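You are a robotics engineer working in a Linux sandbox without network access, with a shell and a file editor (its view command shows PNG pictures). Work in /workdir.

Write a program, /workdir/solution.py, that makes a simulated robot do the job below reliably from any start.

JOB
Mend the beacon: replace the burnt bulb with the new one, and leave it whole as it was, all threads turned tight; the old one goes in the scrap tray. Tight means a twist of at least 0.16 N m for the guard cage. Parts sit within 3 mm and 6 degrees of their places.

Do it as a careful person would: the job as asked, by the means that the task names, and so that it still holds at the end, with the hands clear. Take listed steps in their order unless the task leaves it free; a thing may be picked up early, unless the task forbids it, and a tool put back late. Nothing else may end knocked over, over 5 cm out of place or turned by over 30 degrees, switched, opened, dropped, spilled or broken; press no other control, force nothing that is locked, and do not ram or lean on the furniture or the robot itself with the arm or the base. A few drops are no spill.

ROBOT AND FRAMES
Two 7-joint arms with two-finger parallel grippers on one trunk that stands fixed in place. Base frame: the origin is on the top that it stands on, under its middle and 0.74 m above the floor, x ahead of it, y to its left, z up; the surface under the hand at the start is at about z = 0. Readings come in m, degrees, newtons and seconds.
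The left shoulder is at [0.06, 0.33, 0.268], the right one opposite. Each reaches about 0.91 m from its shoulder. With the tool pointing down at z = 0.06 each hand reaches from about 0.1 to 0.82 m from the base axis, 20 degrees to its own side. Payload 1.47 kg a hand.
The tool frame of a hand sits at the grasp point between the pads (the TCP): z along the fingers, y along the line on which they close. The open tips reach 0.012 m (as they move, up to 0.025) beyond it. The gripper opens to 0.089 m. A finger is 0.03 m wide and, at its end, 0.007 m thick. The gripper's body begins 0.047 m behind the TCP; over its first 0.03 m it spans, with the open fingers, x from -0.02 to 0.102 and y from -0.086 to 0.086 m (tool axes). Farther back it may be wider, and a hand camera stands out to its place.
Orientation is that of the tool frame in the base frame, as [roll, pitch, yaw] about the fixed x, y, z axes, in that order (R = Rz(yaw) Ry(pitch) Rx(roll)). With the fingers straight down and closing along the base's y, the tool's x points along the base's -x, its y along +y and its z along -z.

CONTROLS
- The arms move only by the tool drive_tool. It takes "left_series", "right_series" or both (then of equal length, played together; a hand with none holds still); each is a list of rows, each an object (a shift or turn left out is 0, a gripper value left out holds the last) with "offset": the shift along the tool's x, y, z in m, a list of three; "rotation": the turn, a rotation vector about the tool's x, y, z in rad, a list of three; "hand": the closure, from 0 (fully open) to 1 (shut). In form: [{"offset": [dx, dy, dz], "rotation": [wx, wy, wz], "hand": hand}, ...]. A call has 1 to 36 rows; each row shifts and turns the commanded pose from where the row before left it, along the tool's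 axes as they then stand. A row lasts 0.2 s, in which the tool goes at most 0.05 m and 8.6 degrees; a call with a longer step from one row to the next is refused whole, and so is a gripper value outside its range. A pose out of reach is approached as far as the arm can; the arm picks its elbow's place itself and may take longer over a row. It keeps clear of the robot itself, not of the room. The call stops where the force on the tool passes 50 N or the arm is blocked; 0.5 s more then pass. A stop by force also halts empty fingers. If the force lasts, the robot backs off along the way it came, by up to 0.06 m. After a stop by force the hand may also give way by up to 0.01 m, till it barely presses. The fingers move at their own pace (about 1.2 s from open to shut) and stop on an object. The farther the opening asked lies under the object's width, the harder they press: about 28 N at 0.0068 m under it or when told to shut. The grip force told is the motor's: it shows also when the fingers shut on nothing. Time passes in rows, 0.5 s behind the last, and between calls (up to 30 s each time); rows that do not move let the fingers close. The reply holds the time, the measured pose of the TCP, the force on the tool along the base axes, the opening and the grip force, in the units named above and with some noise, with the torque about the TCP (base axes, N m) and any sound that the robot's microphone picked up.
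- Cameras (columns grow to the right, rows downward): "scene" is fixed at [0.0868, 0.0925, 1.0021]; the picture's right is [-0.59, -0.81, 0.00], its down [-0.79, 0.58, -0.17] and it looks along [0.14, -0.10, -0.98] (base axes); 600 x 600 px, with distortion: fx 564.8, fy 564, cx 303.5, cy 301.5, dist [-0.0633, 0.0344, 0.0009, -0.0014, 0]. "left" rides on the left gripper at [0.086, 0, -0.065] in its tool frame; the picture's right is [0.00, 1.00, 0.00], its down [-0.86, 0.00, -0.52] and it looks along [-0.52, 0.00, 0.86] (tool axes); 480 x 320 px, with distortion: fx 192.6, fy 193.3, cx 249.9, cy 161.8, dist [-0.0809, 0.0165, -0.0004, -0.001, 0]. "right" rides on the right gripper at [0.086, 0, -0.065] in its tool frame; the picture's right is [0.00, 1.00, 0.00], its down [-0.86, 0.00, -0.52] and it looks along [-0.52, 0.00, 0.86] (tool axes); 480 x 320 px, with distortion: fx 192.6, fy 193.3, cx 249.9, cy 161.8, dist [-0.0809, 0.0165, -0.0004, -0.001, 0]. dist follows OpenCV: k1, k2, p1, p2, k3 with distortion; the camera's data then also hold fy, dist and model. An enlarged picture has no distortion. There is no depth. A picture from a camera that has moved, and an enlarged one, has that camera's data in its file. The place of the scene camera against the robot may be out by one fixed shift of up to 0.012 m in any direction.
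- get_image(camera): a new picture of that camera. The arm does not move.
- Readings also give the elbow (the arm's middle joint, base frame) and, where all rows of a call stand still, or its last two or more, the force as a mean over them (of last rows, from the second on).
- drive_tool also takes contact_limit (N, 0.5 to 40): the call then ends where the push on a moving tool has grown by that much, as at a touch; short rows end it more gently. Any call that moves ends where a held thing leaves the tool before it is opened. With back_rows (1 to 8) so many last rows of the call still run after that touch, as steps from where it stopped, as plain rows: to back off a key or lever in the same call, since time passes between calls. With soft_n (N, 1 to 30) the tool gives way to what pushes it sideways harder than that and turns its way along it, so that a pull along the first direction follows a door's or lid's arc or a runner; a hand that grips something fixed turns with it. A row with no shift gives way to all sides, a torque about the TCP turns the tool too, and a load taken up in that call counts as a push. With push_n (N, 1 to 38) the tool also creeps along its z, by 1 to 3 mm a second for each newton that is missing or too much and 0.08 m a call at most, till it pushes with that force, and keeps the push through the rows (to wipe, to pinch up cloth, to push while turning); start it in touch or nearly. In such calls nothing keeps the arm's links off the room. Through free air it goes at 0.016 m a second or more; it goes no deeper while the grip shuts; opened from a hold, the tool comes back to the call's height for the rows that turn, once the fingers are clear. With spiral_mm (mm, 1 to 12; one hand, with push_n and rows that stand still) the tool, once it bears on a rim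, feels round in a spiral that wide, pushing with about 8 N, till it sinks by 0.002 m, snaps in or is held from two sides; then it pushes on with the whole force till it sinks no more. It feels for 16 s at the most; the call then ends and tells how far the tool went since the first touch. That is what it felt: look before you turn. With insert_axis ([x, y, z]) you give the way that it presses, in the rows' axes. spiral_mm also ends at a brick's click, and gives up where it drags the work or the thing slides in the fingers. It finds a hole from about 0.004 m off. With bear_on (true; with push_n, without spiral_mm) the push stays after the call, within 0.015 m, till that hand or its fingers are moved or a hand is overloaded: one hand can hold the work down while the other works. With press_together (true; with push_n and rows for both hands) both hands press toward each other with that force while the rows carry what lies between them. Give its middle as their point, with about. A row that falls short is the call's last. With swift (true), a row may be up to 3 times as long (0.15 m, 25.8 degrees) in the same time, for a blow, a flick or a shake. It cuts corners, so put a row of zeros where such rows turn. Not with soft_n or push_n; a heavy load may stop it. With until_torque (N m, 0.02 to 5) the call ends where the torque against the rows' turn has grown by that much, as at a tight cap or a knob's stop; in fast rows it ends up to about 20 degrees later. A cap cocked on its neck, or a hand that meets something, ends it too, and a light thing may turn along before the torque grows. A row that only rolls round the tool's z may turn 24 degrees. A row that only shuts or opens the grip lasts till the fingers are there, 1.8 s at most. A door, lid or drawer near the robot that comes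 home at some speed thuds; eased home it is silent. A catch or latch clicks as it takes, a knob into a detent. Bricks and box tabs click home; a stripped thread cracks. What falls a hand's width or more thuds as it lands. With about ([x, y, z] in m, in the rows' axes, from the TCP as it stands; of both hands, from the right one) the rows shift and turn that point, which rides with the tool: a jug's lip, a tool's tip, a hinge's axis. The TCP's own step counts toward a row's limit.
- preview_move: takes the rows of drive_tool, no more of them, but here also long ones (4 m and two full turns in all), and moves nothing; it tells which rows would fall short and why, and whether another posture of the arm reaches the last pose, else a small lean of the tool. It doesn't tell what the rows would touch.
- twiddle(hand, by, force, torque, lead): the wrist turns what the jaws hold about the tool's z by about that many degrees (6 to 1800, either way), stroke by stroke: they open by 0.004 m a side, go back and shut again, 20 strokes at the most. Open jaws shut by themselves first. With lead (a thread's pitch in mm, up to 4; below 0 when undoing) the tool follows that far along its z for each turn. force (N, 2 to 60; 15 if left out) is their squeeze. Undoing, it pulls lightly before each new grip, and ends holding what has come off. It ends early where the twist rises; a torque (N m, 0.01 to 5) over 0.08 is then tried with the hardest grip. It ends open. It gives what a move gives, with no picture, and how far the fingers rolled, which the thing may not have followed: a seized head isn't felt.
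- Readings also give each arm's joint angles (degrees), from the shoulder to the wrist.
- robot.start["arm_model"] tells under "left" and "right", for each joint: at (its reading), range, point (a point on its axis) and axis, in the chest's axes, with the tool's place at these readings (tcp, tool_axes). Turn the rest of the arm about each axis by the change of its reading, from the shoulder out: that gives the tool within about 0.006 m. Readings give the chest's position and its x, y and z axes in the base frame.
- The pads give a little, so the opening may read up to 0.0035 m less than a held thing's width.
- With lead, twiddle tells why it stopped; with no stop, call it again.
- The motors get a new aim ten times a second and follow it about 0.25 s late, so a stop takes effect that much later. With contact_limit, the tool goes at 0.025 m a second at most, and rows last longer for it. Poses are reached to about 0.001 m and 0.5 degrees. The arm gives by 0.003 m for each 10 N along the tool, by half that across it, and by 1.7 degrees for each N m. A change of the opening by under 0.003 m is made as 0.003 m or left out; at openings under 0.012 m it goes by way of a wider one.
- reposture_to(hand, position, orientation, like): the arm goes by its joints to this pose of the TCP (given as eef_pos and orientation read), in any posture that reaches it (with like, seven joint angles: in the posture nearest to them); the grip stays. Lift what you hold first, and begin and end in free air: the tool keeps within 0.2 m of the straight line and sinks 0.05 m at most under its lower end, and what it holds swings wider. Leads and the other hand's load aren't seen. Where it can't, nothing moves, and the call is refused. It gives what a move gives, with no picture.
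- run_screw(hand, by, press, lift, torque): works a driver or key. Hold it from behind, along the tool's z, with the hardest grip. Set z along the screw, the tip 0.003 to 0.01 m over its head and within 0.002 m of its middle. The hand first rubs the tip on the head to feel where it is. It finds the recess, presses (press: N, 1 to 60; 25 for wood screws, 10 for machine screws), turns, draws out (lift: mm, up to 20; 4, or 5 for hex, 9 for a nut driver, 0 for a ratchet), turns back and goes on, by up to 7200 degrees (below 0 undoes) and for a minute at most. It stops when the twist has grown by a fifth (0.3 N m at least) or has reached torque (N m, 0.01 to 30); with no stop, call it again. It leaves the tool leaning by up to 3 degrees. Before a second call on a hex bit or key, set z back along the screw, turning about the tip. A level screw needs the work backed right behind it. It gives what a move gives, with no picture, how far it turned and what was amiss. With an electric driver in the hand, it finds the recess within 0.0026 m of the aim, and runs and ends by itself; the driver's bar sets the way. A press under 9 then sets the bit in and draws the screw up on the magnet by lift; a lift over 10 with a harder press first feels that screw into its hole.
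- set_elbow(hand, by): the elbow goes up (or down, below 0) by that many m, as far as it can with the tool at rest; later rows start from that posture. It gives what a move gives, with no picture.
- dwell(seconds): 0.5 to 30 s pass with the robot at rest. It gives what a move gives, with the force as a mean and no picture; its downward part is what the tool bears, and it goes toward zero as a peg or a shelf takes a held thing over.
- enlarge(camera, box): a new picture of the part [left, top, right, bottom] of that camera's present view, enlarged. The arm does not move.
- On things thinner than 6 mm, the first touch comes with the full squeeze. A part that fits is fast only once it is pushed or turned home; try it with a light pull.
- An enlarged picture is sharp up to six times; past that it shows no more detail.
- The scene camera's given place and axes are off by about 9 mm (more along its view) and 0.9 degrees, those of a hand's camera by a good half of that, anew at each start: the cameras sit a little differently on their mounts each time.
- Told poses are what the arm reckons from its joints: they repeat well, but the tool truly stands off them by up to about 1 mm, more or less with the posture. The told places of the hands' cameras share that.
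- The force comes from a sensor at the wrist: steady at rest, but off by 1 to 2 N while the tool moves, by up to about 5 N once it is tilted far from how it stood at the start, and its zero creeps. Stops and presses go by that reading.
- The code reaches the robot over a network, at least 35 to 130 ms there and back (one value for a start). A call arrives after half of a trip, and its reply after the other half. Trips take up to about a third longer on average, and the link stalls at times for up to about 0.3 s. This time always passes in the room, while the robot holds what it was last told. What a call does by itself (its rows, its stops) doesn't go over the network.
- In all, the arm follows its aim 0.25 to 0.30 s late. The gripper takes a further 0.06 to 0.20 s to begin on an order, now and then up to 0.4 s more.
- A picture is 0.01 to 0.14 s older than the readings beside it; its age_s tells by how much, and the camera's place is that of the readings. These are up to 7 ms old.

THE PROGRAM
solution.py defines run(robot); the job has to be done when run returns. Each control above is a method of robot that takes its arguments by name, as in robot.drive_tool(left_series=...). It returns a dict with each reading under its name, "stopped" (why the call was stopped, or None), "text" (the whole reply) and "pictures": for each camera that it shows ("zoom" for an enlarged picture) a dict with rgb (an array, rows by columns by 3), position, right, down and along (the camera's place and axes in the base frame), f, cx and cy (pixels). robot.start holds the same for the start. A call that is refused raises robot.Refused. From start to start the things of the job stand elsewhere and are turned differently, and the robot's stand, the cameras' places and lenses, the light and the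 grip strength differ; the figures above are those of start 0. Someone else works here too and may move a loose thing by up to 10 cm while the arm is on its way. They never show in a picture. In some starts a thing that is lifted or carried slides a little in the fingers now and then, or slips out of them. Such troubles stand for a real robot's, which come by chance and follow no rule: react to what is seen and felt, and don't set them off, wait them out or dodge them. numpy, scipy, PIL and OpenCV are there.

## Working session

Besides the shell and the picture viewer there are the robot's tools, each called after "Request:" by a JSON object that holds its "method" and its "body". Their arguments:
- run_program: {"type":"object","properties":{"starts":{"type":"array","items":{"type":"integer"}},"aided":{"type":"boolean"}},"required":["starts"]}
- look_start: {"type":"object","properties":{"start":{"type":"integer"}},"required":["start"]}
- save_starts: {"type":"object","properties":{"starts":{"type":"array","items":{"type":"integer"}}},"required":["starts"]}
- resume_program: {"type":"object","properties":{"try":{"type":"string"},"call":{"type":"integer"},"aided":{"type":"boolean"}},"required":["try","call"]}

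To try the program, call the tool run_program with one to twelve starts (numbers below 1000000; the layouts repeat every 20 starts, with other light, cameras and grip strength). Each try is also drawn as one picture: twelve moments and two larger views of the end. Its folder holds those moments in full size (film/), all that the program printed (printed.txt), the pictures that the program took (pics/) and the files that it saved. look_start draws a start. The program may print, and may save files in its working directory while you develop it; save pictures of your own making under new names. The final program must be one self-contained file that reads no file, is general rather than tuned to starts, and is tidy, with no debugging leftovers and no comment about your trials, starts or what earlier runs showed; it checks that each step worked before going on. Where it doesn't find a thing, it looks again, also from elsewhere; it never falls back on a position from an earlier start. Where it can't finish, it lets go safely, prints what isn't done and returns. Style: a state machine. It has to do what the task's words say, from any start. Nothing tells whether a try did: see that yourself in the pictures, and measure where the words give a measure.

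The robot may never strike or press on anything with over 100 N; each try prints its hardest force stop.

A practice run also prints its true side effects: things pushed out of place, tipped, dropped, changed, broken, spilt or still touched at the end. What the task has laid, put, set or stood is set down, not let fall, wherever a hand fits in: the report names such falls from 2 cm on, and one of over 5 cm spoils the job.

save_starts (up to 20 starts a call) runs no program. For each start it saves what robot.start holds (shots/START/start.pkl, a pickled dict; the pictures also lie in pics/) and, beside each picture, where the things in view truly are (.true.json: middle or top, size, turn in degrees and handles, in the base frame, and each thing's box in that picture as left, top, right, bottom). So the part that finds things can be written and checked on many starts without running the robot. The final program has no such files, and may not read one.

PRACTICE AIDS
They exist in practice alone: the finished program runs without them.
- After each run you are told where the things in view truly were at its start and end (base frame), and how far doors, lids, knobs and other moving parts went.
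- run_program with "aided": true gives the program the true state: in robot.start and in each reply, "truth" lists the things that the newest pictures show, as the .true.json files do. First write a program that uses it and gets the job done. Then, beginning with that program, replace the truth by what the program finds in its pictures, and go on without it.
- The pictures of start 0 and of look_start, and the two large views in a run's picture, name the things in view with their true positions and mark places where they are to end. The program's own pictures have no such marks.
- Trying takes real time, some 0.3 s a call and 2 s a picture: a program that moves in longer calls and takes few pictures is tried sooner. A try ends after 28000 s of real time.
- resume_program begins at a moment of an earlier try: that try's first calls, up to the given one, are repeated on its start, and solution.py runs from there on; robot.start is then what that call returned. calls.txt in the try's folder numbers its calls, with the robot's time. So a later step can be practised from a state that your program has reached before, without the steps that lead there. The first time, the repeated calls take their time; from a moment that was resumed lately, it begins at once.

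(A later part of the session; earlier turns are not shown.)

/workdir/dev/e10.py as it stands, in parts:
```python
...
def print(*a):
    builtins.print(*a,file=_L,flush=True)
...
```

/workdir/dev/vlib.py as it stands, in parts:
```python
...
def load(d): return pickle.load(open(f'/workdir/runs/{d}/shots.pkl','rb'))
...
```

```bash
cd /workdir && cat src/e_arm.py
```

```text
# ---------------------------------------------------------------- the arm

WIDEST = 0.0888
DOWN = frame(rotation=np.diag([-1.0, 1.0, -1.0]))
HAND_BOXES = np.array([((0.02, -0.022, -0.1), (0.102, 0.022, -0.047)),      # camera
                       ((-0.042, -0.06, -0.2), (0.042, 0.06, -0.08)),       # gripper body
                       ((-0.11, -0.11, -0.26), (0.11, 0.11, -0.2))])        # wrist


class Interrupted(Exception):
    """A move was stopped unexpectedly, or the held part is gone."""


def hand_pose(position, yaw, swing=np.zeros(3)):
    """The fingers down at this yaw, then swung by a rotation vector."""
    return twist(np.r_[position, swing]) @ turned("z", yaw) @ DOWN


def yaw_and_swing(pose):
    swing = unit(np.cross(pose[:3, 2], UP)) * np.radians(180 - tilt(pose))
    return bearing(-(twist(np.r_[0, 0, 0, -swing]) @ pose)[:2, 0]), swing


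def gap(a, b):
    """The distance and the angle between two poses."""
    return np.linalg.norm(a[:3, 3] - b[:3, 3]), np.degrees(Rotation.from_matrix(a[:3, :3].T @ b[:3, :3]).magnitude())


def way(start, goal, step, angle=7.5, turn=None):
    """Poses that lead from start to goal in a straight line; turn is the change of yaw, if not the shortest."""
    (yaw, swing), (end_yaw, end_swing) = yaw_and_swing(start), yaw_and_swing(goal)
    turn = wrap(end_yaw - yaw) if turn is None else turn
    rows = max(1, gap(start, goal)[0] / step, (abs(turn) + np.degrees(np.linalg.norm(end_swing - swing))) / angle)
    return [hand_pose(start[:3, 3] + s * (goal[:3, 3] - start[:3, 3]), yaw + s * turn, swing + s * (end_swing - swing))
            for s in between(0, 1, 1 / rows)[1:]]


def as_rows(poses):
    steps = [inverse(a) @ b for a, b in zip(poses, poses[1:])]
    return [{"offset": step[:3, 3].round(8).tolist(),
             "rotation": Rotation.from_matrix(step[:3, :3]).as_rotvec().round(8).tolist()} for step in steps]


@functools.lru_cache
def hand_points(opening):
    """Points that fill the hand, in the tool frame."""
    boxes = np.vstack([finger_boxes(opening), HAND_BOXES])
    return np.vstack([grid(*(between(a, b, 0.008 if high[2] > -0.02 else 0.02) for a, b in zip(low, high)))
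                      for low, high in boxes])


class Arm:
    """One arm with its gripper and camera. `aim` is the pose that it was last sent to."""

    def __init__(self, robot, side):
        self.robot, self.side, self.reply = robot, side, robot.start
        self.shoulder = np.add(robot.start["chest position"], robot.start["arm_model"][side]["point"][0])
        self.first_posture = list(self.read("joint angles"))
        self.aim, self.opening, self.squeezing = self.pose, WIDEST, False
        self.lens = robot.start["pictures"][side]
        self.camera = inverse(self.pose) @ camera_pose(self.lens)
        self.mount, self.grey, self.beacon = np.eye(4), None, None

    def read(self, name):
        return self.reply[f"{self.side}_{name}"]

    @property
    def pose(self):
        return frame(self.read("eef_pos"), Rotation.from_euler("xyz", self.read("orientation"), True).as_matrix())

    @property
    def wrist(self):
        """The last joint's angle, which grows with the hand's yaw."""
        return self.read("joint angles")[6]

    @property
    def twist(self):
        return self.read("wrist_torque")[2]

    def holds(self):
        return self.squeezing and self.read("gripper_width") > self.opening + 0.003

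    def turn_to(self, goal):
        """The change of yaw that takes the hand to the goal with the wrist within its range, and its angle there."""
        here, there = (bearing(apply(pose, (0, 0, -0.25)) - self.shoulder) for pose in (self.aim, goal))
        change = wrap(yaw_and_swing(goal)[0] - yaw_and_swing(self.aim)[0])
        wrist = self.wrist + change - wrap(there - here)
        return change + wrap(wrist) - wrist, wrap(wrist)

    def reaches(self, poses):
        reply = self.robot.preview_move(**{f"{self.side}_series": as_rows([self.aim] + poses)})
        return "every row is in reach" in reply["text"]

    def _drive(self, poses, **stops):
        """Runs through the poses; gives whether one of the stops ended the move."""
        for first in range(0, len(poses), 36):
            start, batch = self.aim, poses[first:first + 36]
            self.reply = self.robot.drive_tool(**{f"{self.side}_series": as_rows([start] + batch)}, **stops)
            self.aim, stopped = batch[-1], self.reply["stopped"]
            felt = bool(stopped and stops)
            if "push_n" in stops or felt:
                line = start[:3, 2] if "push_n" in stops else unit(self.aim[:3, 3] - start[:3, 3])
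                self.aim = shifted(self.aim, line * ((self.pose - self.aim)[:3, 3] @ line))
            distance, angle = gap(self.aim, self.pose)
            if distance > 0.003 or angle > 1.5 or (stopped and "contact_limit" not in stops):
                self.aim = self.pose
            if self.squeezing and not self.holds():
                raise Interrupted("the part has left the fingers")
            if stopped and not felt:
                raise Interrupted(stopped)
            if felt:
                return True
        return False

    def follow(self, poses):
        self._drive(poses)

    def move(self, goal, step=0.02):
        self._drive(way(self.aim, goal, step))

    def feel(self, goal, force, step=0.0025):
        """Moves slowly until the push has grown by the force; gives whether it has."""
        return self._drive(way(self.aim, goal, step), contact_limit=force)

    def roll(self, degrees, rise=0.0, step=20, **stops):
        """Turns a hand that points down anticlockwise, as seen from above."""
        motion = -np.array([0, 0, rise, 0, 0, np.radians(degrees)])
        return self._drive([self.aim @ twist(s * motion) for s in between(0, 1, step / max(abs(degrees), 1))[1:]],
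                           **stops)

    def back_off(self, distance):
        self.move(self.aim @ frame((0, 0, -distance)), 0.012)

    def set_opening(self, opening):
        if opening != self.opening:
            self.reply = self.robot.drive_tool(**{f"{self.side}_series": [{"hand": 1 - opening / WIDEST}]})
        self.opening, self.squeezing = opening, False

    def squeeze(self, width):
        """Shuts on a thing of about this width; gives whether it is between the jaws."""
        self.set_opening(width - 0.009)
        self.squeezing = -0.004 < self.read("gripper_width") - width < 0.005
        return self.squeezing

    def ease_posture(self):
        """Goes back toward the first posture, with the tool in free air."""
        try:
            self.reply = self.robot.reposture_to(hand=self.side, position=self.read("eef_pos"),
                                                 orientation=self.read("orientation"), like=self.first_posture)
            self.aim = self.pose
        except self.robot.Refused:
            pass

    def look(self, point=None, half=None):
        """A view of all that the camera sees, or of what lies within `half` of the point."""
        size = np.array(self.lens["rgb"].shape[1::-1])
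        box = np.r_[0, 0, size]
        if point is not None:
            x, y, depth = apply(inverse(self.pose @ self.camera @ self.mount), point)
            ray, depth = np.array([x, y]) / max(depth, 0.03), max(depth, 0.03)
            bend = 1 + np.polyval(np.r_[self.lens["dist"][1::-1], 0], min(ray @ ray, 2))
            centre = np.clip(self.lens["f"] * ray * bend + (self.lens["cx"], self.lens["cy"]), 20, size - 20)
            reach = self.lens["f"] * half / depth * size / size[1]
            box = np.r_[np.maximum(centre - reach, 0), np.minimum(centre + reach, size)]
        picture = self.robot.enlarge(camera=self.side, box=box.round().astype(int).tolist())["pictures"]["zoom"]
        view = View(picture, self.mount, self.pose, self.read("gripper_width"), self.grey)
        self.grey = view.grey
        return view
```

```bash
cd /workdir && cat dev/vlib.py dev/t4.py dev/xlib.py dev/e10.py dev/sheet.py dev/mk.sh; ls runs
```

```text
import sys,pickle,glob,os,time
for f in ('a_geometry','b_shapes','c_vision','d_bench'): exec(open(f'/workdir/src/{f}.py').read())
np.set_printoptions(precision=2,suppress=True,linewidth=200)
from sheet import sheet
RUNS=['013_start1','013_start2']+[f'014_start{i}' for i in range(3,13)]
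def load(d): return pickle.load(open(f'/workdir/runs/{d}/shots.pkl','rb'))
def mkview(s,mount=None,grey=None,h='left'):
    st=s['state']; p=list(s['pics'].values())[0]
    tool=frame(st[h+'_eef_pos'],Rotation.from_euler('xyz',st[h+'_orientation'],degrees=True).as_matrix())
    return View(p,np.eye(4) if mount is None else mount,tool,st[h+'_gripper_width'],grey)
def truth(s): return {t['name']:t for t in s['truth'] if 'centre' in t}
def draw(view,items,k=2,others=()):
    im=cv2.resize(np.clip(view.rgb,0,255).astype(np.uint8),None,fx=k,fy=k,interpolation=cv2.INTER_CUBIC)
    for shape,pose in items:
        r=max(1.0,0.5*MM/view.pixel_size(pose[:3,3]))
        P,px,n,o,w=view.match(shape,pose,[a for a in others if a[0] is not shape],r)
        for q,ok in zip(px,(w>0)&(abs(o)<r)):
            cv2.circle(im,tuple(np.round(((q+0.5)*k-0.5)*8).astype(int).tolist()),9,(0,255,0) if ok else (255,0,255),-1,cv2.LINE_AA,3)
    return im
from vlib import *
X=pickle.load(open('X.pkl','rb')); ims=[]; out={}
for r,x0 in zip(RUNS,X):
    S=load(r); T=truth(S[0]); b=Bench(); t0=time.time(); v=mkview(S[0]); line=r+f' faint {v.faintest:.1f} '
    for th,n,yaws in ((b.beacon,'guard cage',range(0,180,6)),(b.tray,'scrap tray',range(0,180,6)),(b.leaflet,'leaflet',range(-135,-44,4))):
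        q,P=b.find_flat(v,th,yaws); th.pose=P
        line+=f"| {q:.2f} {((P[:2,3]-T[n]['centre'][:2])*1000).round()} {wrap(bearing(P[:2,0])-T[n]['yaw'],180):.1f} "
    t1=time.time()
    for p in (b.burnt,b.collar,b.dome,b.cage): p.pose=b.socket(p.seat)
    C=b.candidates(v,b.bulb,b.socket()[:3,3],0.36,[0]); t2=time.time()
    line+='| bulb '+' '.join(f"{q:.2f}{((P[:2,3]-T['bulb']['centre'][:2])*1000).round()}" for q,P in C)
    ims.append(draw(v,[(t.shape,t.pose) for t in (b.beacon,b.tray,b.leaflet)]+[(b.bulb.shape,P) for q,P in C[:1]]))
    V=[mkview(s,None,v.grey) for s in S if s['tag']=='calib']; V=[w for w in V if apart(w.tool[:3,3],T['guard cage']['centre'])<0.004]
    t3=time.time(); q,M,P=b.calibrate(V); D=inverse(twist(x0[:6]))@M
    print(line,f'\n      cal {len(V)} {q:.2f}',D[:3,3]*1000,np.degrees(Rotation.from_matrix(D[:3,:3]).as_rotvec()),(P[:2,3]-T['guard cage']['centre'][:2]-x0[6:8])*1000,f'times {t1-t0:.1f} {t2-t1:.1f} {time.time()-t3:.1f}')
    out[r]=(v.grey,M,P,b.tray.pose,b.leaflet.pose)
pickle.dump(out,open('cal.pkl','wb'))
sheet([ims[k] for k in (0,4,7,11)],'/workdir/my/z.png',2,960)
import numpy as np, time, pickle
from scipy.spatial.transform import Rotation as Rot
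np.set_printoptions(precision=4, suppress=True, linewidth=200)
def down(yaw=0.0, tilt=0.0):
    """fingers down; yaw 0: camera on the -x side. tilt>0: camera looks more downward"""
    return Rot.from_euler('z', yaw, degrees=True).as_matrix() @ np.diag([-1., 1, -1]) @ Rot.from_euler('y', tilt, degrees=True).as_matrix()
class X:
    def __init__(s, robot):
        s.r = robot; s.last = robot.start; s.n=0; s.shots=[]; s.cmd={h:s.pose(h) for h in ('left','right')}
    def call(s, name, quiet=False, **kw):
        r = getattr(s.r, name)(**kw); s.n+=1
        if 'left_eef_pos' in r: s.last = r
        return r
    def pose(s, h):
        return np.array(s.last[h+'_eef_pos']), Rot.from_euler('xyz', s.last[h+'_orientation'], degrees=True).as_matrix()
    def show(s, h, tag=''):
        r=s.last
        extra=[l for l in r['text'].split('\n') if not l.startswith(('left_','right_','chest','t:','truth','left joints','right joints'))]
        print(f"[{s.n}] {tag} t={r['t']} p={r[h+'_eef_pos']} o={r[h+'_orientation']} F={r[h+'_wrist_force']} T={r[h+'_wrist_torque']} w={r[h+'_gripper_width']} g={r[h+'_grip_force']} j7={r[h+'_joint angles'][6]} stop={(r['stopped'] or '')[:90]} {[e[:150] for e in extra if e!=r['stopped']]}")
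    def rows(s, h, p, R=None, step=0.035, ang=7.0, hand=None):
        p0, R0 = s.cmd[h]
        R = R0 if R is None else R
        rv = Rot.from_matrix(R0.T @ R).as_rotvec()
        n = int(max(1, np.ceil(np.linalg.norm(p - p0) / step), np.ceil(np.degrees(np.linalg.norm(rv)) / ang)))
        out = []
        for i in range(n):
            Ri = R0 @ Rot.from_rotvec(rv * i / n).as_matrix()
            row = {'offset': (Ri.T @ (p - p0) / n).tolist(), 'rotation': (rv / n).tolist()}
            if hand is not None: row['hand']=hand
            out.append(row)
        return out
    def move(s, h, p, R=None, step=0.035, ang=7.0, hand=None, tag='move', still=0, **kw):
        p=np.array(p,float)
        rows = s.rows(h, p, R, step, ang, hand)+[{}]*still
        while rows:
            r = s.call('drive_tool', **{h+'_series': rows[:36]}, **kw); rows=rows[36:]
            if r['stopped']: break
        p0,R0=s.cmd[h]; R=R0 if R is None else R
        if r['stopped']:
            d=(p-p0)/np.linalg.norm(p-p0); p1=p0+d*((s.pose(h)[0]-p0)@d); s.cmd[h]=(p1,R)
        elif 'out of reach' in r['text']: s.cmd[h]=s.pose(h)
        else: s.cmd[h]=(p,R)
        s.show(h, tag+str(p))
        return r
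    def grip(s, h, v):
        r = s.call('drive_tool', **{h+'_series': [{'hand': v}]}); s.show(h,'grip'); return r
    def zoom(s, cam, P, half, tag=''):
        """enlarge round the point P"""
        pic = s.cam(cam)
        d = np.array(P) - pic['position']; z = d @ pic['along']
        u = pic['cx'] + pic['f'] * (d @ pic['right']) / z; v = pic['cy'] + pic['f'] * (d @ pic['down']) / z
        k = pic['f']*half/z
        H,W = (600,600) if cam=='scene' else (320,480)
        kx = k if cam=='scene' else 1.5*k
        box=[int(max(0,u-kx)),int(max(0,v-k)),int(min(W,u+kx)),int(min(H,v+k))]
        r = s.call('enlarge', camera=cam, box=box)
        s.keep(r,tag)
        return r
    def keep(s,r,tag):
        s.shots.append(dict(tag=tag,pics={k:dict(v) for k,v in r['pictures'].items()},truth=r.get('truth'),state={k:v for k,v in s.last.items() if k not in('pictures','text')}))
    def img(s,cam,tag=''):
        r=s.call('get_image',camera=cam); s.keep(r,tag); return r
    def save(s):
        pickle.dump(s.shots,open('shots.pkl','wb'))
    def cam(s, cam):
        if cam=='scene': return s.r.start['pictures']['scene']
        p,R = s.pose(cam)
        return dict(position=p+R@[0.086,0,-0.065], right=R@[0,1,0], down=R@[-0.856,0,-0.517], along=R@[-0.517,0,0.856], f=192.6,cx=245,cy=160)
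    def truth(s, r=None):
        r = r or s.last
        return {t['name']: t for t in r.get('truth',[]) if 'centre' in t}
    def tr(s, cam='scene'):
        r=s.img(cam,'truth'); T=s.truth(r)
        print('   ',{k:(v['centre'],v['yaw'],v['tilt']) for k,v in T.items() if k not in('leaflet','scrap tray')}); return T
    def roll(s,h,deg,dz=0.0,per=20,tag='roll',**kw):
        n=int(np.ceil(abs(deg)/per))
        r=s.call('drive_tool',**{h+'_series':[{'rotation':[0,0,np.radians(deg)/n],'offset':[0,0,dz/n]}]*n},**kw); s.show(h,tag)
        p,R=s.cmd[h]
        if r['stopped']:
            a=Rot.from_matrix(R.T@s.pose(h)[1]).as_rotvec()[2]
            s.cmd[h]=(np.array([p[0],p[1],s.pose(h)[0][2]]),R@Rot.from_rotvec([0,0,a]).as_matrix())
        else: s.cmd[h]=(p+R[:,2]*dz,R@Rot.from_euler('z',deg,degrees=True).as_matrix())
        return r
import builtins
_L=open('log.txt','w')
def print(*a):
    builtins.print(*a,file=_L,flush=True)
def run(robot):
    x=X(robot); h='left'
    try: job(x,h)
    finally: x.save()
def job(x,h):
    T=x.truth(); K=dict(T)
    x.cmd={k:(x.pose(k)[0],down(0)) for k in ('left','right')}
    show=x.show; x.show=lambda *a:None
    yaw=[0.0]
    def go(p,y=None,**kw):
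        y=yaw[0] if y is None else y
        if abs(y-yaw[0])>100:
            x.roll(h,-(y-yaw[0])); 
        r=x.move(h,p,down(y),**kw); yaw[0]=y
        if 'out of reach' in r['text']: show(h,'REACH')
        return r
    def roll(d,**kw):
        r=x.roll(h,d,**kw); 
        if r['stopped']:
            R=x.pose(h)[1]; m=np.degrees(np.arctan2(-R[1,0],-R[0,0])); yaw[0]=yaw[0]-d/2+((m-(yaw[0]-d/2)+180)%360-180)
        else: yaw[0]-=d
        return r
    def see(P,half,tag):
        r=x.zoom(h,P,half,tag); t=x.truth(r)
        return t
    def info(t,n): 
        return (t[n]['centre'],t[n]['yaw'],t[n]['tilt']) if n in t else None
    def held(n,tag):
        p=x.pose(h)[0]; t=see(p-[0,0,0.025],0.055,tag+' '+n)
        if n not in t: t=x.truth(x.img(h,'lost'))
        print(tag,n,x.last['t'],'w',x.last[h+'_gripper_width'],x.last[h+'_grip_force'],'rel',n in t and (np.round(np.array(t[n]['centre'])-p,4).tolist(),t[n]['tilt']),'at',p)
        return t.get(n)
    def chk(r,tag):
        ex=[l for l in r['text'].split('\n') if 'sound' in l or 'thud' in l or 'heard' in l]
        if (r['stopped'] and 'force on the tool changed' not in r['stopped']) or ex: print('  !!',tag,r['t'],r['stopped'],ex,r[h+'_eef_pos'],r[h+'_gripper_width'])
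        return r
    c=np.array(K['guard cage']['centre'][:2])
    x.move('right',[0.30,-0.45,0.35],down(0))
    x.move(h,[0.36,0.10,0.36],down(0,20)); t=x.truth(x.img(h,'over')); K.update(t)
    x.img('scene','scene')
    for y in (0,90,180,270):
        go([*c,0.20],y); see([*c,0.04],0.105,'calib')
    go([*c,0.20],0,hand=0.4)
    P={'guard cage':dict(op=0.4,cl=0.75,tcp=0.108,z=0.058,up=0.085,H=0.096),'beacon dome':dict(op=0.2,cl=0.53,tcp=0.064,z=0.058,up=0.075,H=0.074),
       'holding collar':dict(op=0.3,cl=0.64,tcp=0.037,z=0.062,up=0.068,H=0.026),'burnt bulb':dict(op=0.5,cl=0.86,tcp=0.054,z=0.058,up=0.04,H=0.058),'bulb':dict(op=0.5,cl=0.86,tcp=0.054,z=0.058,up=0.04,H=0.058)}
    go([*c,0.166],0,step=0.01,contact_limit=8)
    for k in range(8):
        x.grip(h,0.75); roll(-240,per=12,dz=-0.00133)
        if k>=4:
            p=x.cmd[h][0]; r=go(p+[0,0,0.006],step=0.001,contact_limit=5)
            if not r['stopped']: break
            go(p)
        x.grip(h,0.5); roll(240)
    print('free after',k,x.last['t'])
    lf=K.get('leaflet'); spots=[]
    def free(q):
        b=np.array(K['bulb']['centre'][:2])
        if np.linalg.norm(q-b)<0.11 or any(np.linalg.norm(q-s)<0.105 for s in spots): return False
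        if np.linalg.norm(q-c)<0.16 or np.linalg.norm(q-[0.06,0.33])<0.25 or q[1]<c[1]: return False
        if lf:
            a=np.radians(lf['yaw']); d=q-lf['centre'][:2]; u=d@[np.cos(a),np.sin(a)]; v=d@[-np.sin(a),np.cos(a)]
            if abs(u)<0.21+0.07 and abs(v)<0.097+0.06: return False
        return True
    G=[np.array([a,b]) for a in np.arange(0.2,0.5,0.01) for b in np.arange(-0.05,0.6,0.01)]
    def setdown(n,q,z):
        chk(go([*q,x.cmd[h][0][2]]),'carry'); t=held(n,'carried')
        if x.last[h+'_gripper_width']<0.0888*(1-P[n]['cl'])+0.002: print('LOST'); x.img(h,'lost'); x.img('scene','lost'); return False
        chk(go([*q,z+P[n]['tcp']+0.02]),'lower'); r=chk(go([*q,z+P[n]['tcp']-0.006],step=0.002,contact_limit=3),'touch')
        x.grip(h,P[n]['op']); go([*q,z+P[n]['H']+0.06]); t=see([*q,z+P[n]['H']/2],0.06,'stands '+n); print('down',n,q,r[h+'_eef_pos'][2],info(t,n)); K.update(t)
        return True
    for n in ('guard cage','beacon dome','holding collar','burnt bulb'):
        p=P[n]; zt=p['z']+p['tcp']
        if n!='guard cage':
            go([*x.cmd[h][0][:2],0.2]); go([*c,0.2],0,hand=p['op']); go([*c,p['z']+p['H']+0.05]); see([*c,0.08],0.05,'onbase '+n)
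            go([*c,zt],step=0.01,contact_limit=5); x.grip(h,p['cl'])
        chk(go([*c,zt+p['up']+0.006],step=0.01,contact_limit=12),'lift'); chk(go(x.cmd[h][0],0),'turn'); held(n,'lifted')
        if n=='burnt bulb':
            q=np.array(K['scrap tray']['centre'][:2]); z=0.004
        else:
            q=min((g for g in G if free(g)),key=lambda g:np.linalg.norm(g-c)); spots.append(q); z=0
        if not setdown(n,q,z): return
    for n in ('bulb','holding collar','beacon dome','guard cage'):
        p=P[n]; zt=p['z']+p['tcp']
        go([*x.cmd[h][0][:2],0.2])
        for k in range(4):
            q=np.array(K[n]['centre'][:2]); y=0
            if n=='bulb':
                want=np.degrees(np.arctan2(*(c-q)[::-1]))+180
                if q[0]<0.22: want=np.degrees(np.arctan2(q[1]-0.33,q[0]-0.06))+90+(0 if q[1]<0.15 else 30) 
                else: want=0
                y=K[n]['yaw']+90+60*np.round((want+25-K[n]['yaw']-90)/60)
            go([*q,0.2],y,hand=p['op']); go([*q,p['H']+0.06]); t=see([*q,p['H']/2],0.06,'look '+n)
            if n not in t: go([*q,0.25]); t=x.truth(x.img(h,'search'))
            if n not in t: t=x.truth(x.img('scene','search'))
            K.update(t)
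            if np.linalg.norm(np.array(K[n]['centre'][:2])-q)<0.002: break
            print('MOVED',n,q,info(K,n)); go([*q,0.2])
        q=np.array(K[n]['centre'][:2])
        r=go([*q,p['tcp']],step=0.01,contact_limit=5); x.grip(h,p['cl'])
        chk(go([*q,max(0.2,zt+p['up']+0.006)]),'lift'); held(n,'lifted')
        chk(go([*c,x.cmd[h][0][2]],0),'carry'); chk(go([*c,zt+p['up']]),'carry'); t=held(n,'carried')
        if x.last[h+'_gripper_width']<0.0888*(1-P[n]['cl'])+0.002: print('LOST'); x.img(h,'lost'); x.img('scene','lost'); return
        off=np.array(t['centre'])-x.pose(h)[0]; q=c-off[:2]*0.7; zt=p['z']+p['H']/2-off[2]+(0.006 if n=='guard cage' else 0)
        if n=='guard cage': go([*c,x.cmd[h][0][2]],240); t=held(n,'turned'); q=c-(np.array(t['centre'])-x.pose(h)[0])[:2]*0.7
        go([*q,x.cmd[h][0][2]])
        for k in range(12):
            r=chk(go([*x.cmd[h][0][:2],zt-0.005],step=0.003,contact_limit=3),'insert'); e=r[h+'_eef_pos'][2]-zt
            print('  insert',n,round(e,4),r[h+'_wrist_force'])
            if e<0.002: break
            zc=x.cmd[h][0][2]; go([*x.cmd[h][0][:2],zc+0.003]); a=k*2.1; rr=0.0012*(1+k//3)
            go([q[0]+rr*np.cos(a),q[1]+rr*np.sin(a),zc+0.003])
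        if n!='guard cage':
            x.grip(h,p['op']); go([*c,p['z']+p['H']+0.05]); t=see([*c,0.08],0.05,'onbase '+n); print('in',n,info(t,n))
    for k in range(8):
        r=roll(240,per=12,push_n=4,until_torque=0.15)
        x.cmd[h]=(np.array([*x.cmd[h][0][:2],x.pose(h)[0][2]]),x.cmd[h][1])
        if r['stopped']: x.cmd[h]=x.pose(h); break
        x.grip(h,0.5); roll(-240); x.grip(h,0.75)
    tq=[]
    for k in range(10):
        r=roll(3); tq.append(r[h+'_wrist_torque'][2])
        if tq[-1]>=0.26: break
    print('torque',tq); x.grip(h,0.3); go([*c,0.22]); t=see([*c,0.08],0.07,'end'); print(info(t,'guard cage'))
import sys,glob,numpy as np
from PIL import Image, ImageDraw
def sheet(files,out,cols=3,w=600):
    ims=[]
    for f in files:
        im=Image.open(f).convert('RGB') if isinstance(f,str) else Image.fromarray(f)
        im=im.resize((w,int(im.height*w/im.width)),Image.LANCZOS)
        if isinstance(f,str): ImageDraw.Draw(im).text((3,3),f.split('/')[-1],fill=(0,255,0))
        ims.append(im)
    rows=[ims[i:i+cols] for i in range(0,len(ims),cols)]
    H=sum(max(i.height for i in r) for r in rows)
    M=Image.new('RGB',(w*cols,H)); y=0
    for r in rows:
        for k,i in enumerate(r): M.paste(i,(k*w,y))
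        y+=max(i.height for i in r)
    M.save(out)
if __name__=='__main__':
    d=sys.argv[1]; cols=int(sys.argv[2]) if len(sys.argv)>2 else 3; w=int(sys.argv[3]) if len(sys.argv)>3 else 600
    f=[x for x in sorted(glob.glob(d+'/pics/*.png')) if '/000_' not in x]
    if len(sys.argv)>4: f=eval('f['+sys.argv[4]+']')
    sheet(f,'/workdir/my/z.png',cols,w)
#!/bin/bash
cd /workdir/dev; cat xlib.py "$@" > ../solution.py
002_start1
003_start5
004_start0
005_start0
006_start0
007_start0
008_start0
009_start0
010_start0
011_start0
012_start0
013_start1
013_start2
014_start10
014_start11
014_start12
014_start3
014_start4
014_start5
014_start6
014_start7
014_start8
014_start9
015_start7
```

View /workdir/start0/pics/000_scene.png

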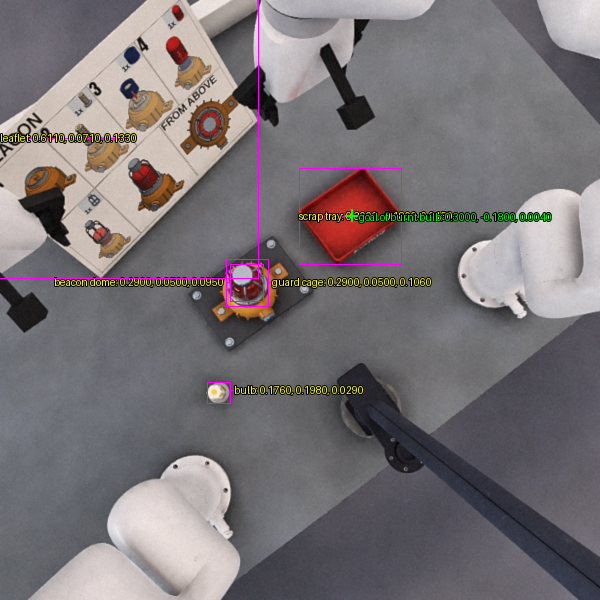

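View /workdir/start0/pics/000_left.png

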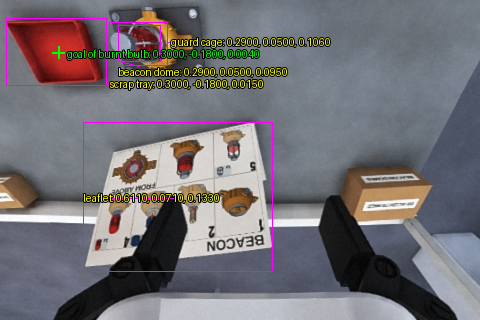

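```bash
cd /workdir && python3 -c "
import pickle,numpy as np
s=pickle.load(open('shots/0/start.pkl','rb'))
print(s['arm_model']['left'])
for k in range(20):
    s=pickle.load(open(f'shots/{k}/start.pkl','rb')); print(k,s['left_eef_pos'],s['left_orientation'],s['left_joint angles'],s['right_eef_pos'],s['right_joint angles'][6])
S=pickle.load(open('runs/014_start3/shots.pkl','rb'))
print([(s['tag'],list(s['pics'].values())[0]['rgb'].shape) for s in S[:8]])
"; cat dev/t9.py; sed -n 1,8p runs/014_start3/calls.txt | cut -c1-200; tail -2 runs/014_start3/calls.txt | cut -c1-200; ls runs/014_start3
```

```text
{'at': [77.36, -37.76, -39.87, 109.77, -23.56, 100.06, -140.44], 'range': [[-175.0, 175.0], [-116.0, 118.0], [-175.0, 175.0], [-3.0, 181.0], [-175.0, 175.0], [-95.0, 178.0], [-175.0, 175.0]], 'point': [[0.06, 0.33, 0.0], [0.06, 0.33, 0.0], [0.0207, 0.5051, 0.2317], [0.0605, 0.4814, 0.2563], [0.3306, 0.2983, 0.3863], [0.3306, 0.2983, 0.3863], [0.3892, 0.2499, 0.2893]], 'axis': [[0.0, 0.0, -1.0], [0.9758, 0.2188, 0.0], [0.134, -0.5976, -0.7905], [0.6381, 0.6624, -0.3925], [-0.7589, 0.6273, -0.175], [0.637, 0.7709, 0.0011], [-0.001, -0.0007, 1.0]], 'slides': [False, False, False, False, False, False, False], 'tcp': [0.3894, 0.25, 0.1395], 'tool_axes': [[-1.0, 0.0, -0.001], [0.0, 1.0, 0.0007], [0.001, 0.0007, -1.0]]}
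0 [0.3894, 0.2499, 0.4074] [180.0, 0.1, -180.0] [77.4, -37.8, -39.9, 109.8, -23.6, 100.1, -140.4] [0.3724, -0.1226, 0.4048] -140.8
1 [0.3441, 0.1879, 0.4009] [-179.9, 0.0, -179.9] [68.0, -34.3, -26.9, 114.9, -14.8, 96.1, -136.3] [0.3732, -0.121, 0.3416] -140.0
2 [0.3562, 0.2955, 0.4045] [-180.0, 0.0, -179.9] [68.3, -45.2, -34.3, 115.5, -24.3, 103.0, -143.1] [0.3165, -0.0509, 0.3836] -133.9
3 [0.3844, 0.0758, 0.3481] [-179.9, 0.1, -180.0] [46.7, -13.1, -7.5, 110.9, -1.7, 82.0, -140.5] [0.3178, -0.2286, 0.3894] -137.8
4 [0.3996, 0.4197, 0.345] [180.0, 0.0, 180.0] [-34.6, -25.7, 15.3, 121.5, 6.6, 83.5, 158.5] [0.3194, -0.0254, 0.4012] -131.4
5 [0.3345, 0.3195, 0.3794] [180.0, 0.1, 179.9] [41.5, -43.5, -23.2, 124.4, -15.8, 96.3, -157.7] [0.3911, -0.0153, 0.4129] -136.6
6 [0.3511, 0.1729, 0.4196] [180.0, 0.0, 179.9] [51.5, -26.8, -15.9, 109.5, -7.2, 96.4, -143.7] [0.4392, -0.2182, 0.3613] -136.0
7 [0.3612, 0.1523, 0.4369] [-180.0, 0.0, 180.0] [62.2, -23.2, -22.5, 102.9, -8.8, 98.7, -140.0] [0.3555, -0.1639, 0.3297] -139.6
8 [0.3757, 0.1103, 0.3374] [-180.0, 0.0, 180.0] [38.8, -18.4, -3.3, 117.6, -1.1, 80.7, -144.2] [0.3799, -0.2638, 0.3435] -139.1
9 [0.3836, 0.0778, 0.3673] [-180.0, 0.2, 179.9] [35.0, -12.9, 2.5, 107.7, 0.5, 85.1, -142.6] [0.3775, -0.267, 0.3436] -139.1
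10 [0.409, 0.2171, 0.3314] [-179.9, 0.1, -180.0] [83.9, -38.1, -47.5, 120.1, -27.0, 87.9, -135.7] [0.3642, -0.1439, 0.3431] -139.4
11 [0.3574, 0.1592, 0.3455] [-180.0, 0.0, 179.9] [45.4, -26.9, -11.8, 122.7, -5.3, 83.7, -144.7] [0.3804, -0.0935, 0.3573] -141.8
12 [0.3584, 0.3552, 0.3709] [-180.0, 0.0, -180.0] [-35.6, -36.9, 20.2, 123.5, 11.9, 91.7, 161.1] [0.3916, -0.0091, 0.3951] -136.0
13 [0.3462, 0.1824, 0.3813] [179.9, 0.1, 179.9] [73.2, -35.9, -30.3, 118.1, -17.3, 93.7, -133.4] [0.3847, -0.0734, 0.3398] -141.4
14 [0.3488, 0.1779, 0.4257] [-179.9, 0.1, -179.9] [54.3, -27.8, -17.9, 108.9, -8.3, 97.6, -142.7] [0.3836, -0.0766, 0.3878] -141.5
15 [0.3605, 0.1542, 0.3979] [-180.0, -0.1, -180.0] [62.6, -26.2, -23.3, 111.5, -10.1, 92.8, -138.9] [0.3617, -0.1501, 0.4373] -141.5
16 [0.3516, 0.3007, 0.3847] [-180.0, 0.0, 180.0] [56.1, -43.1, -29.9, 120.7, -20.1, 97.8, -149.6] [0.3803, -0.0942, 0.3997] -142.2
17 [0.3275, 0.2145, 0.379] [-180.0, 0.0, -180.0] [65.5, -41.0, -25.9, 122.5, -16.7, 95.4, -136.3] [0.384, -0.0748, 0.4353] -142.4
18 [0.2976, 0.2547, 0.4052] [180.0, -0.1, -180.0] [73.7, -51.6, -27.1, 120.8, -21.8, 106.3, -130.4] [0.4619, -0.0289, 0.3714] -142.2
19 [0.3382, 0.197, 0.3695] [-180.0, 0.0, 180.0] [57.3, -35.4, -21.3, 122.6, -12.2, 91.0, -140.5] [0.4561, -0.0791, 0.3885] -147.7
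[('over', (320, 480, 3)), ('scene', (600, 600, 3)), ('calib', (320, 480, 3)), ('calib', (320, 480, 3)), ('calib', (320, 480, 3)), ('calib', (320, 480, 3)), ('lifted guard cage', (320, 480, 3)), ('carried guard cage', (320, 480, 3))]
from vlib import *
cal=pickle.load(open('cal.pkl','rb')); ims=[]
def tp(t,p): return frame([*t['centre'][:2],t['centre'][2]-p.height/2])@turned('z',t['yaw'])
for r,n in (('014_start5','bulb'),('014_start9','guard cage'),('014_start10','guard cage'),('014_start12','beacon dome'),('014_start8','guard cage'),('014_start4','holding collar')):
    S=load(r); grey,M,P,TP,LP=cal[r]; b=Bench(); b.beacon.pose,b.tray.pose,b.leaflet.pose=P,TP,LP
    N={'guard cage':b.cage,'beacon dome':b.dome,'holding collar':b.collar,'bulb':b.bulb,'burnt bulb':b.burnt}; K={}
    for s in S: K.update(truth(s))
    for m,q in N.items(): q.pose=tp(K[m],q) if m in K and m!=n else None
    p=N[n]; v=mkview([s for s in S if s['tag']=='lost' and 'left' in s['pics']][-1],M,grey); t0=time.time()
    c=np.array(K[n]['centre'])
    C=b.candidates(v,p,c+[0.03,0.04,0],0.15,[0,p.lying])
    print(r,n,K[n]['tilt'],[(round(q,2),((p.middle(Q)-c)*1000).round(),round(tilt(Q))) for q,Q in C],round(time.time()-t0,1))
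    ims.append(draw(v,[(p.shape,Q) for q,Q in C[:1]]))
sheet(ims,'/workdir/my/z.png',2,900)
1 2.1 s drive_tool
2 3.3 s drive_tool
3 3.3 s get_image
4 3.4 s get_image
5 5.5 s drive_tool
6 5.5 s enlarge
7 8.7 s drive_tool
8 8.8 s enlarge
216 339.4 s drive_tool
217 339.4 s enlarge
calls.txt
film
film.png
log.txt
pics
printed.txt
shots.pkl
solution.py
```

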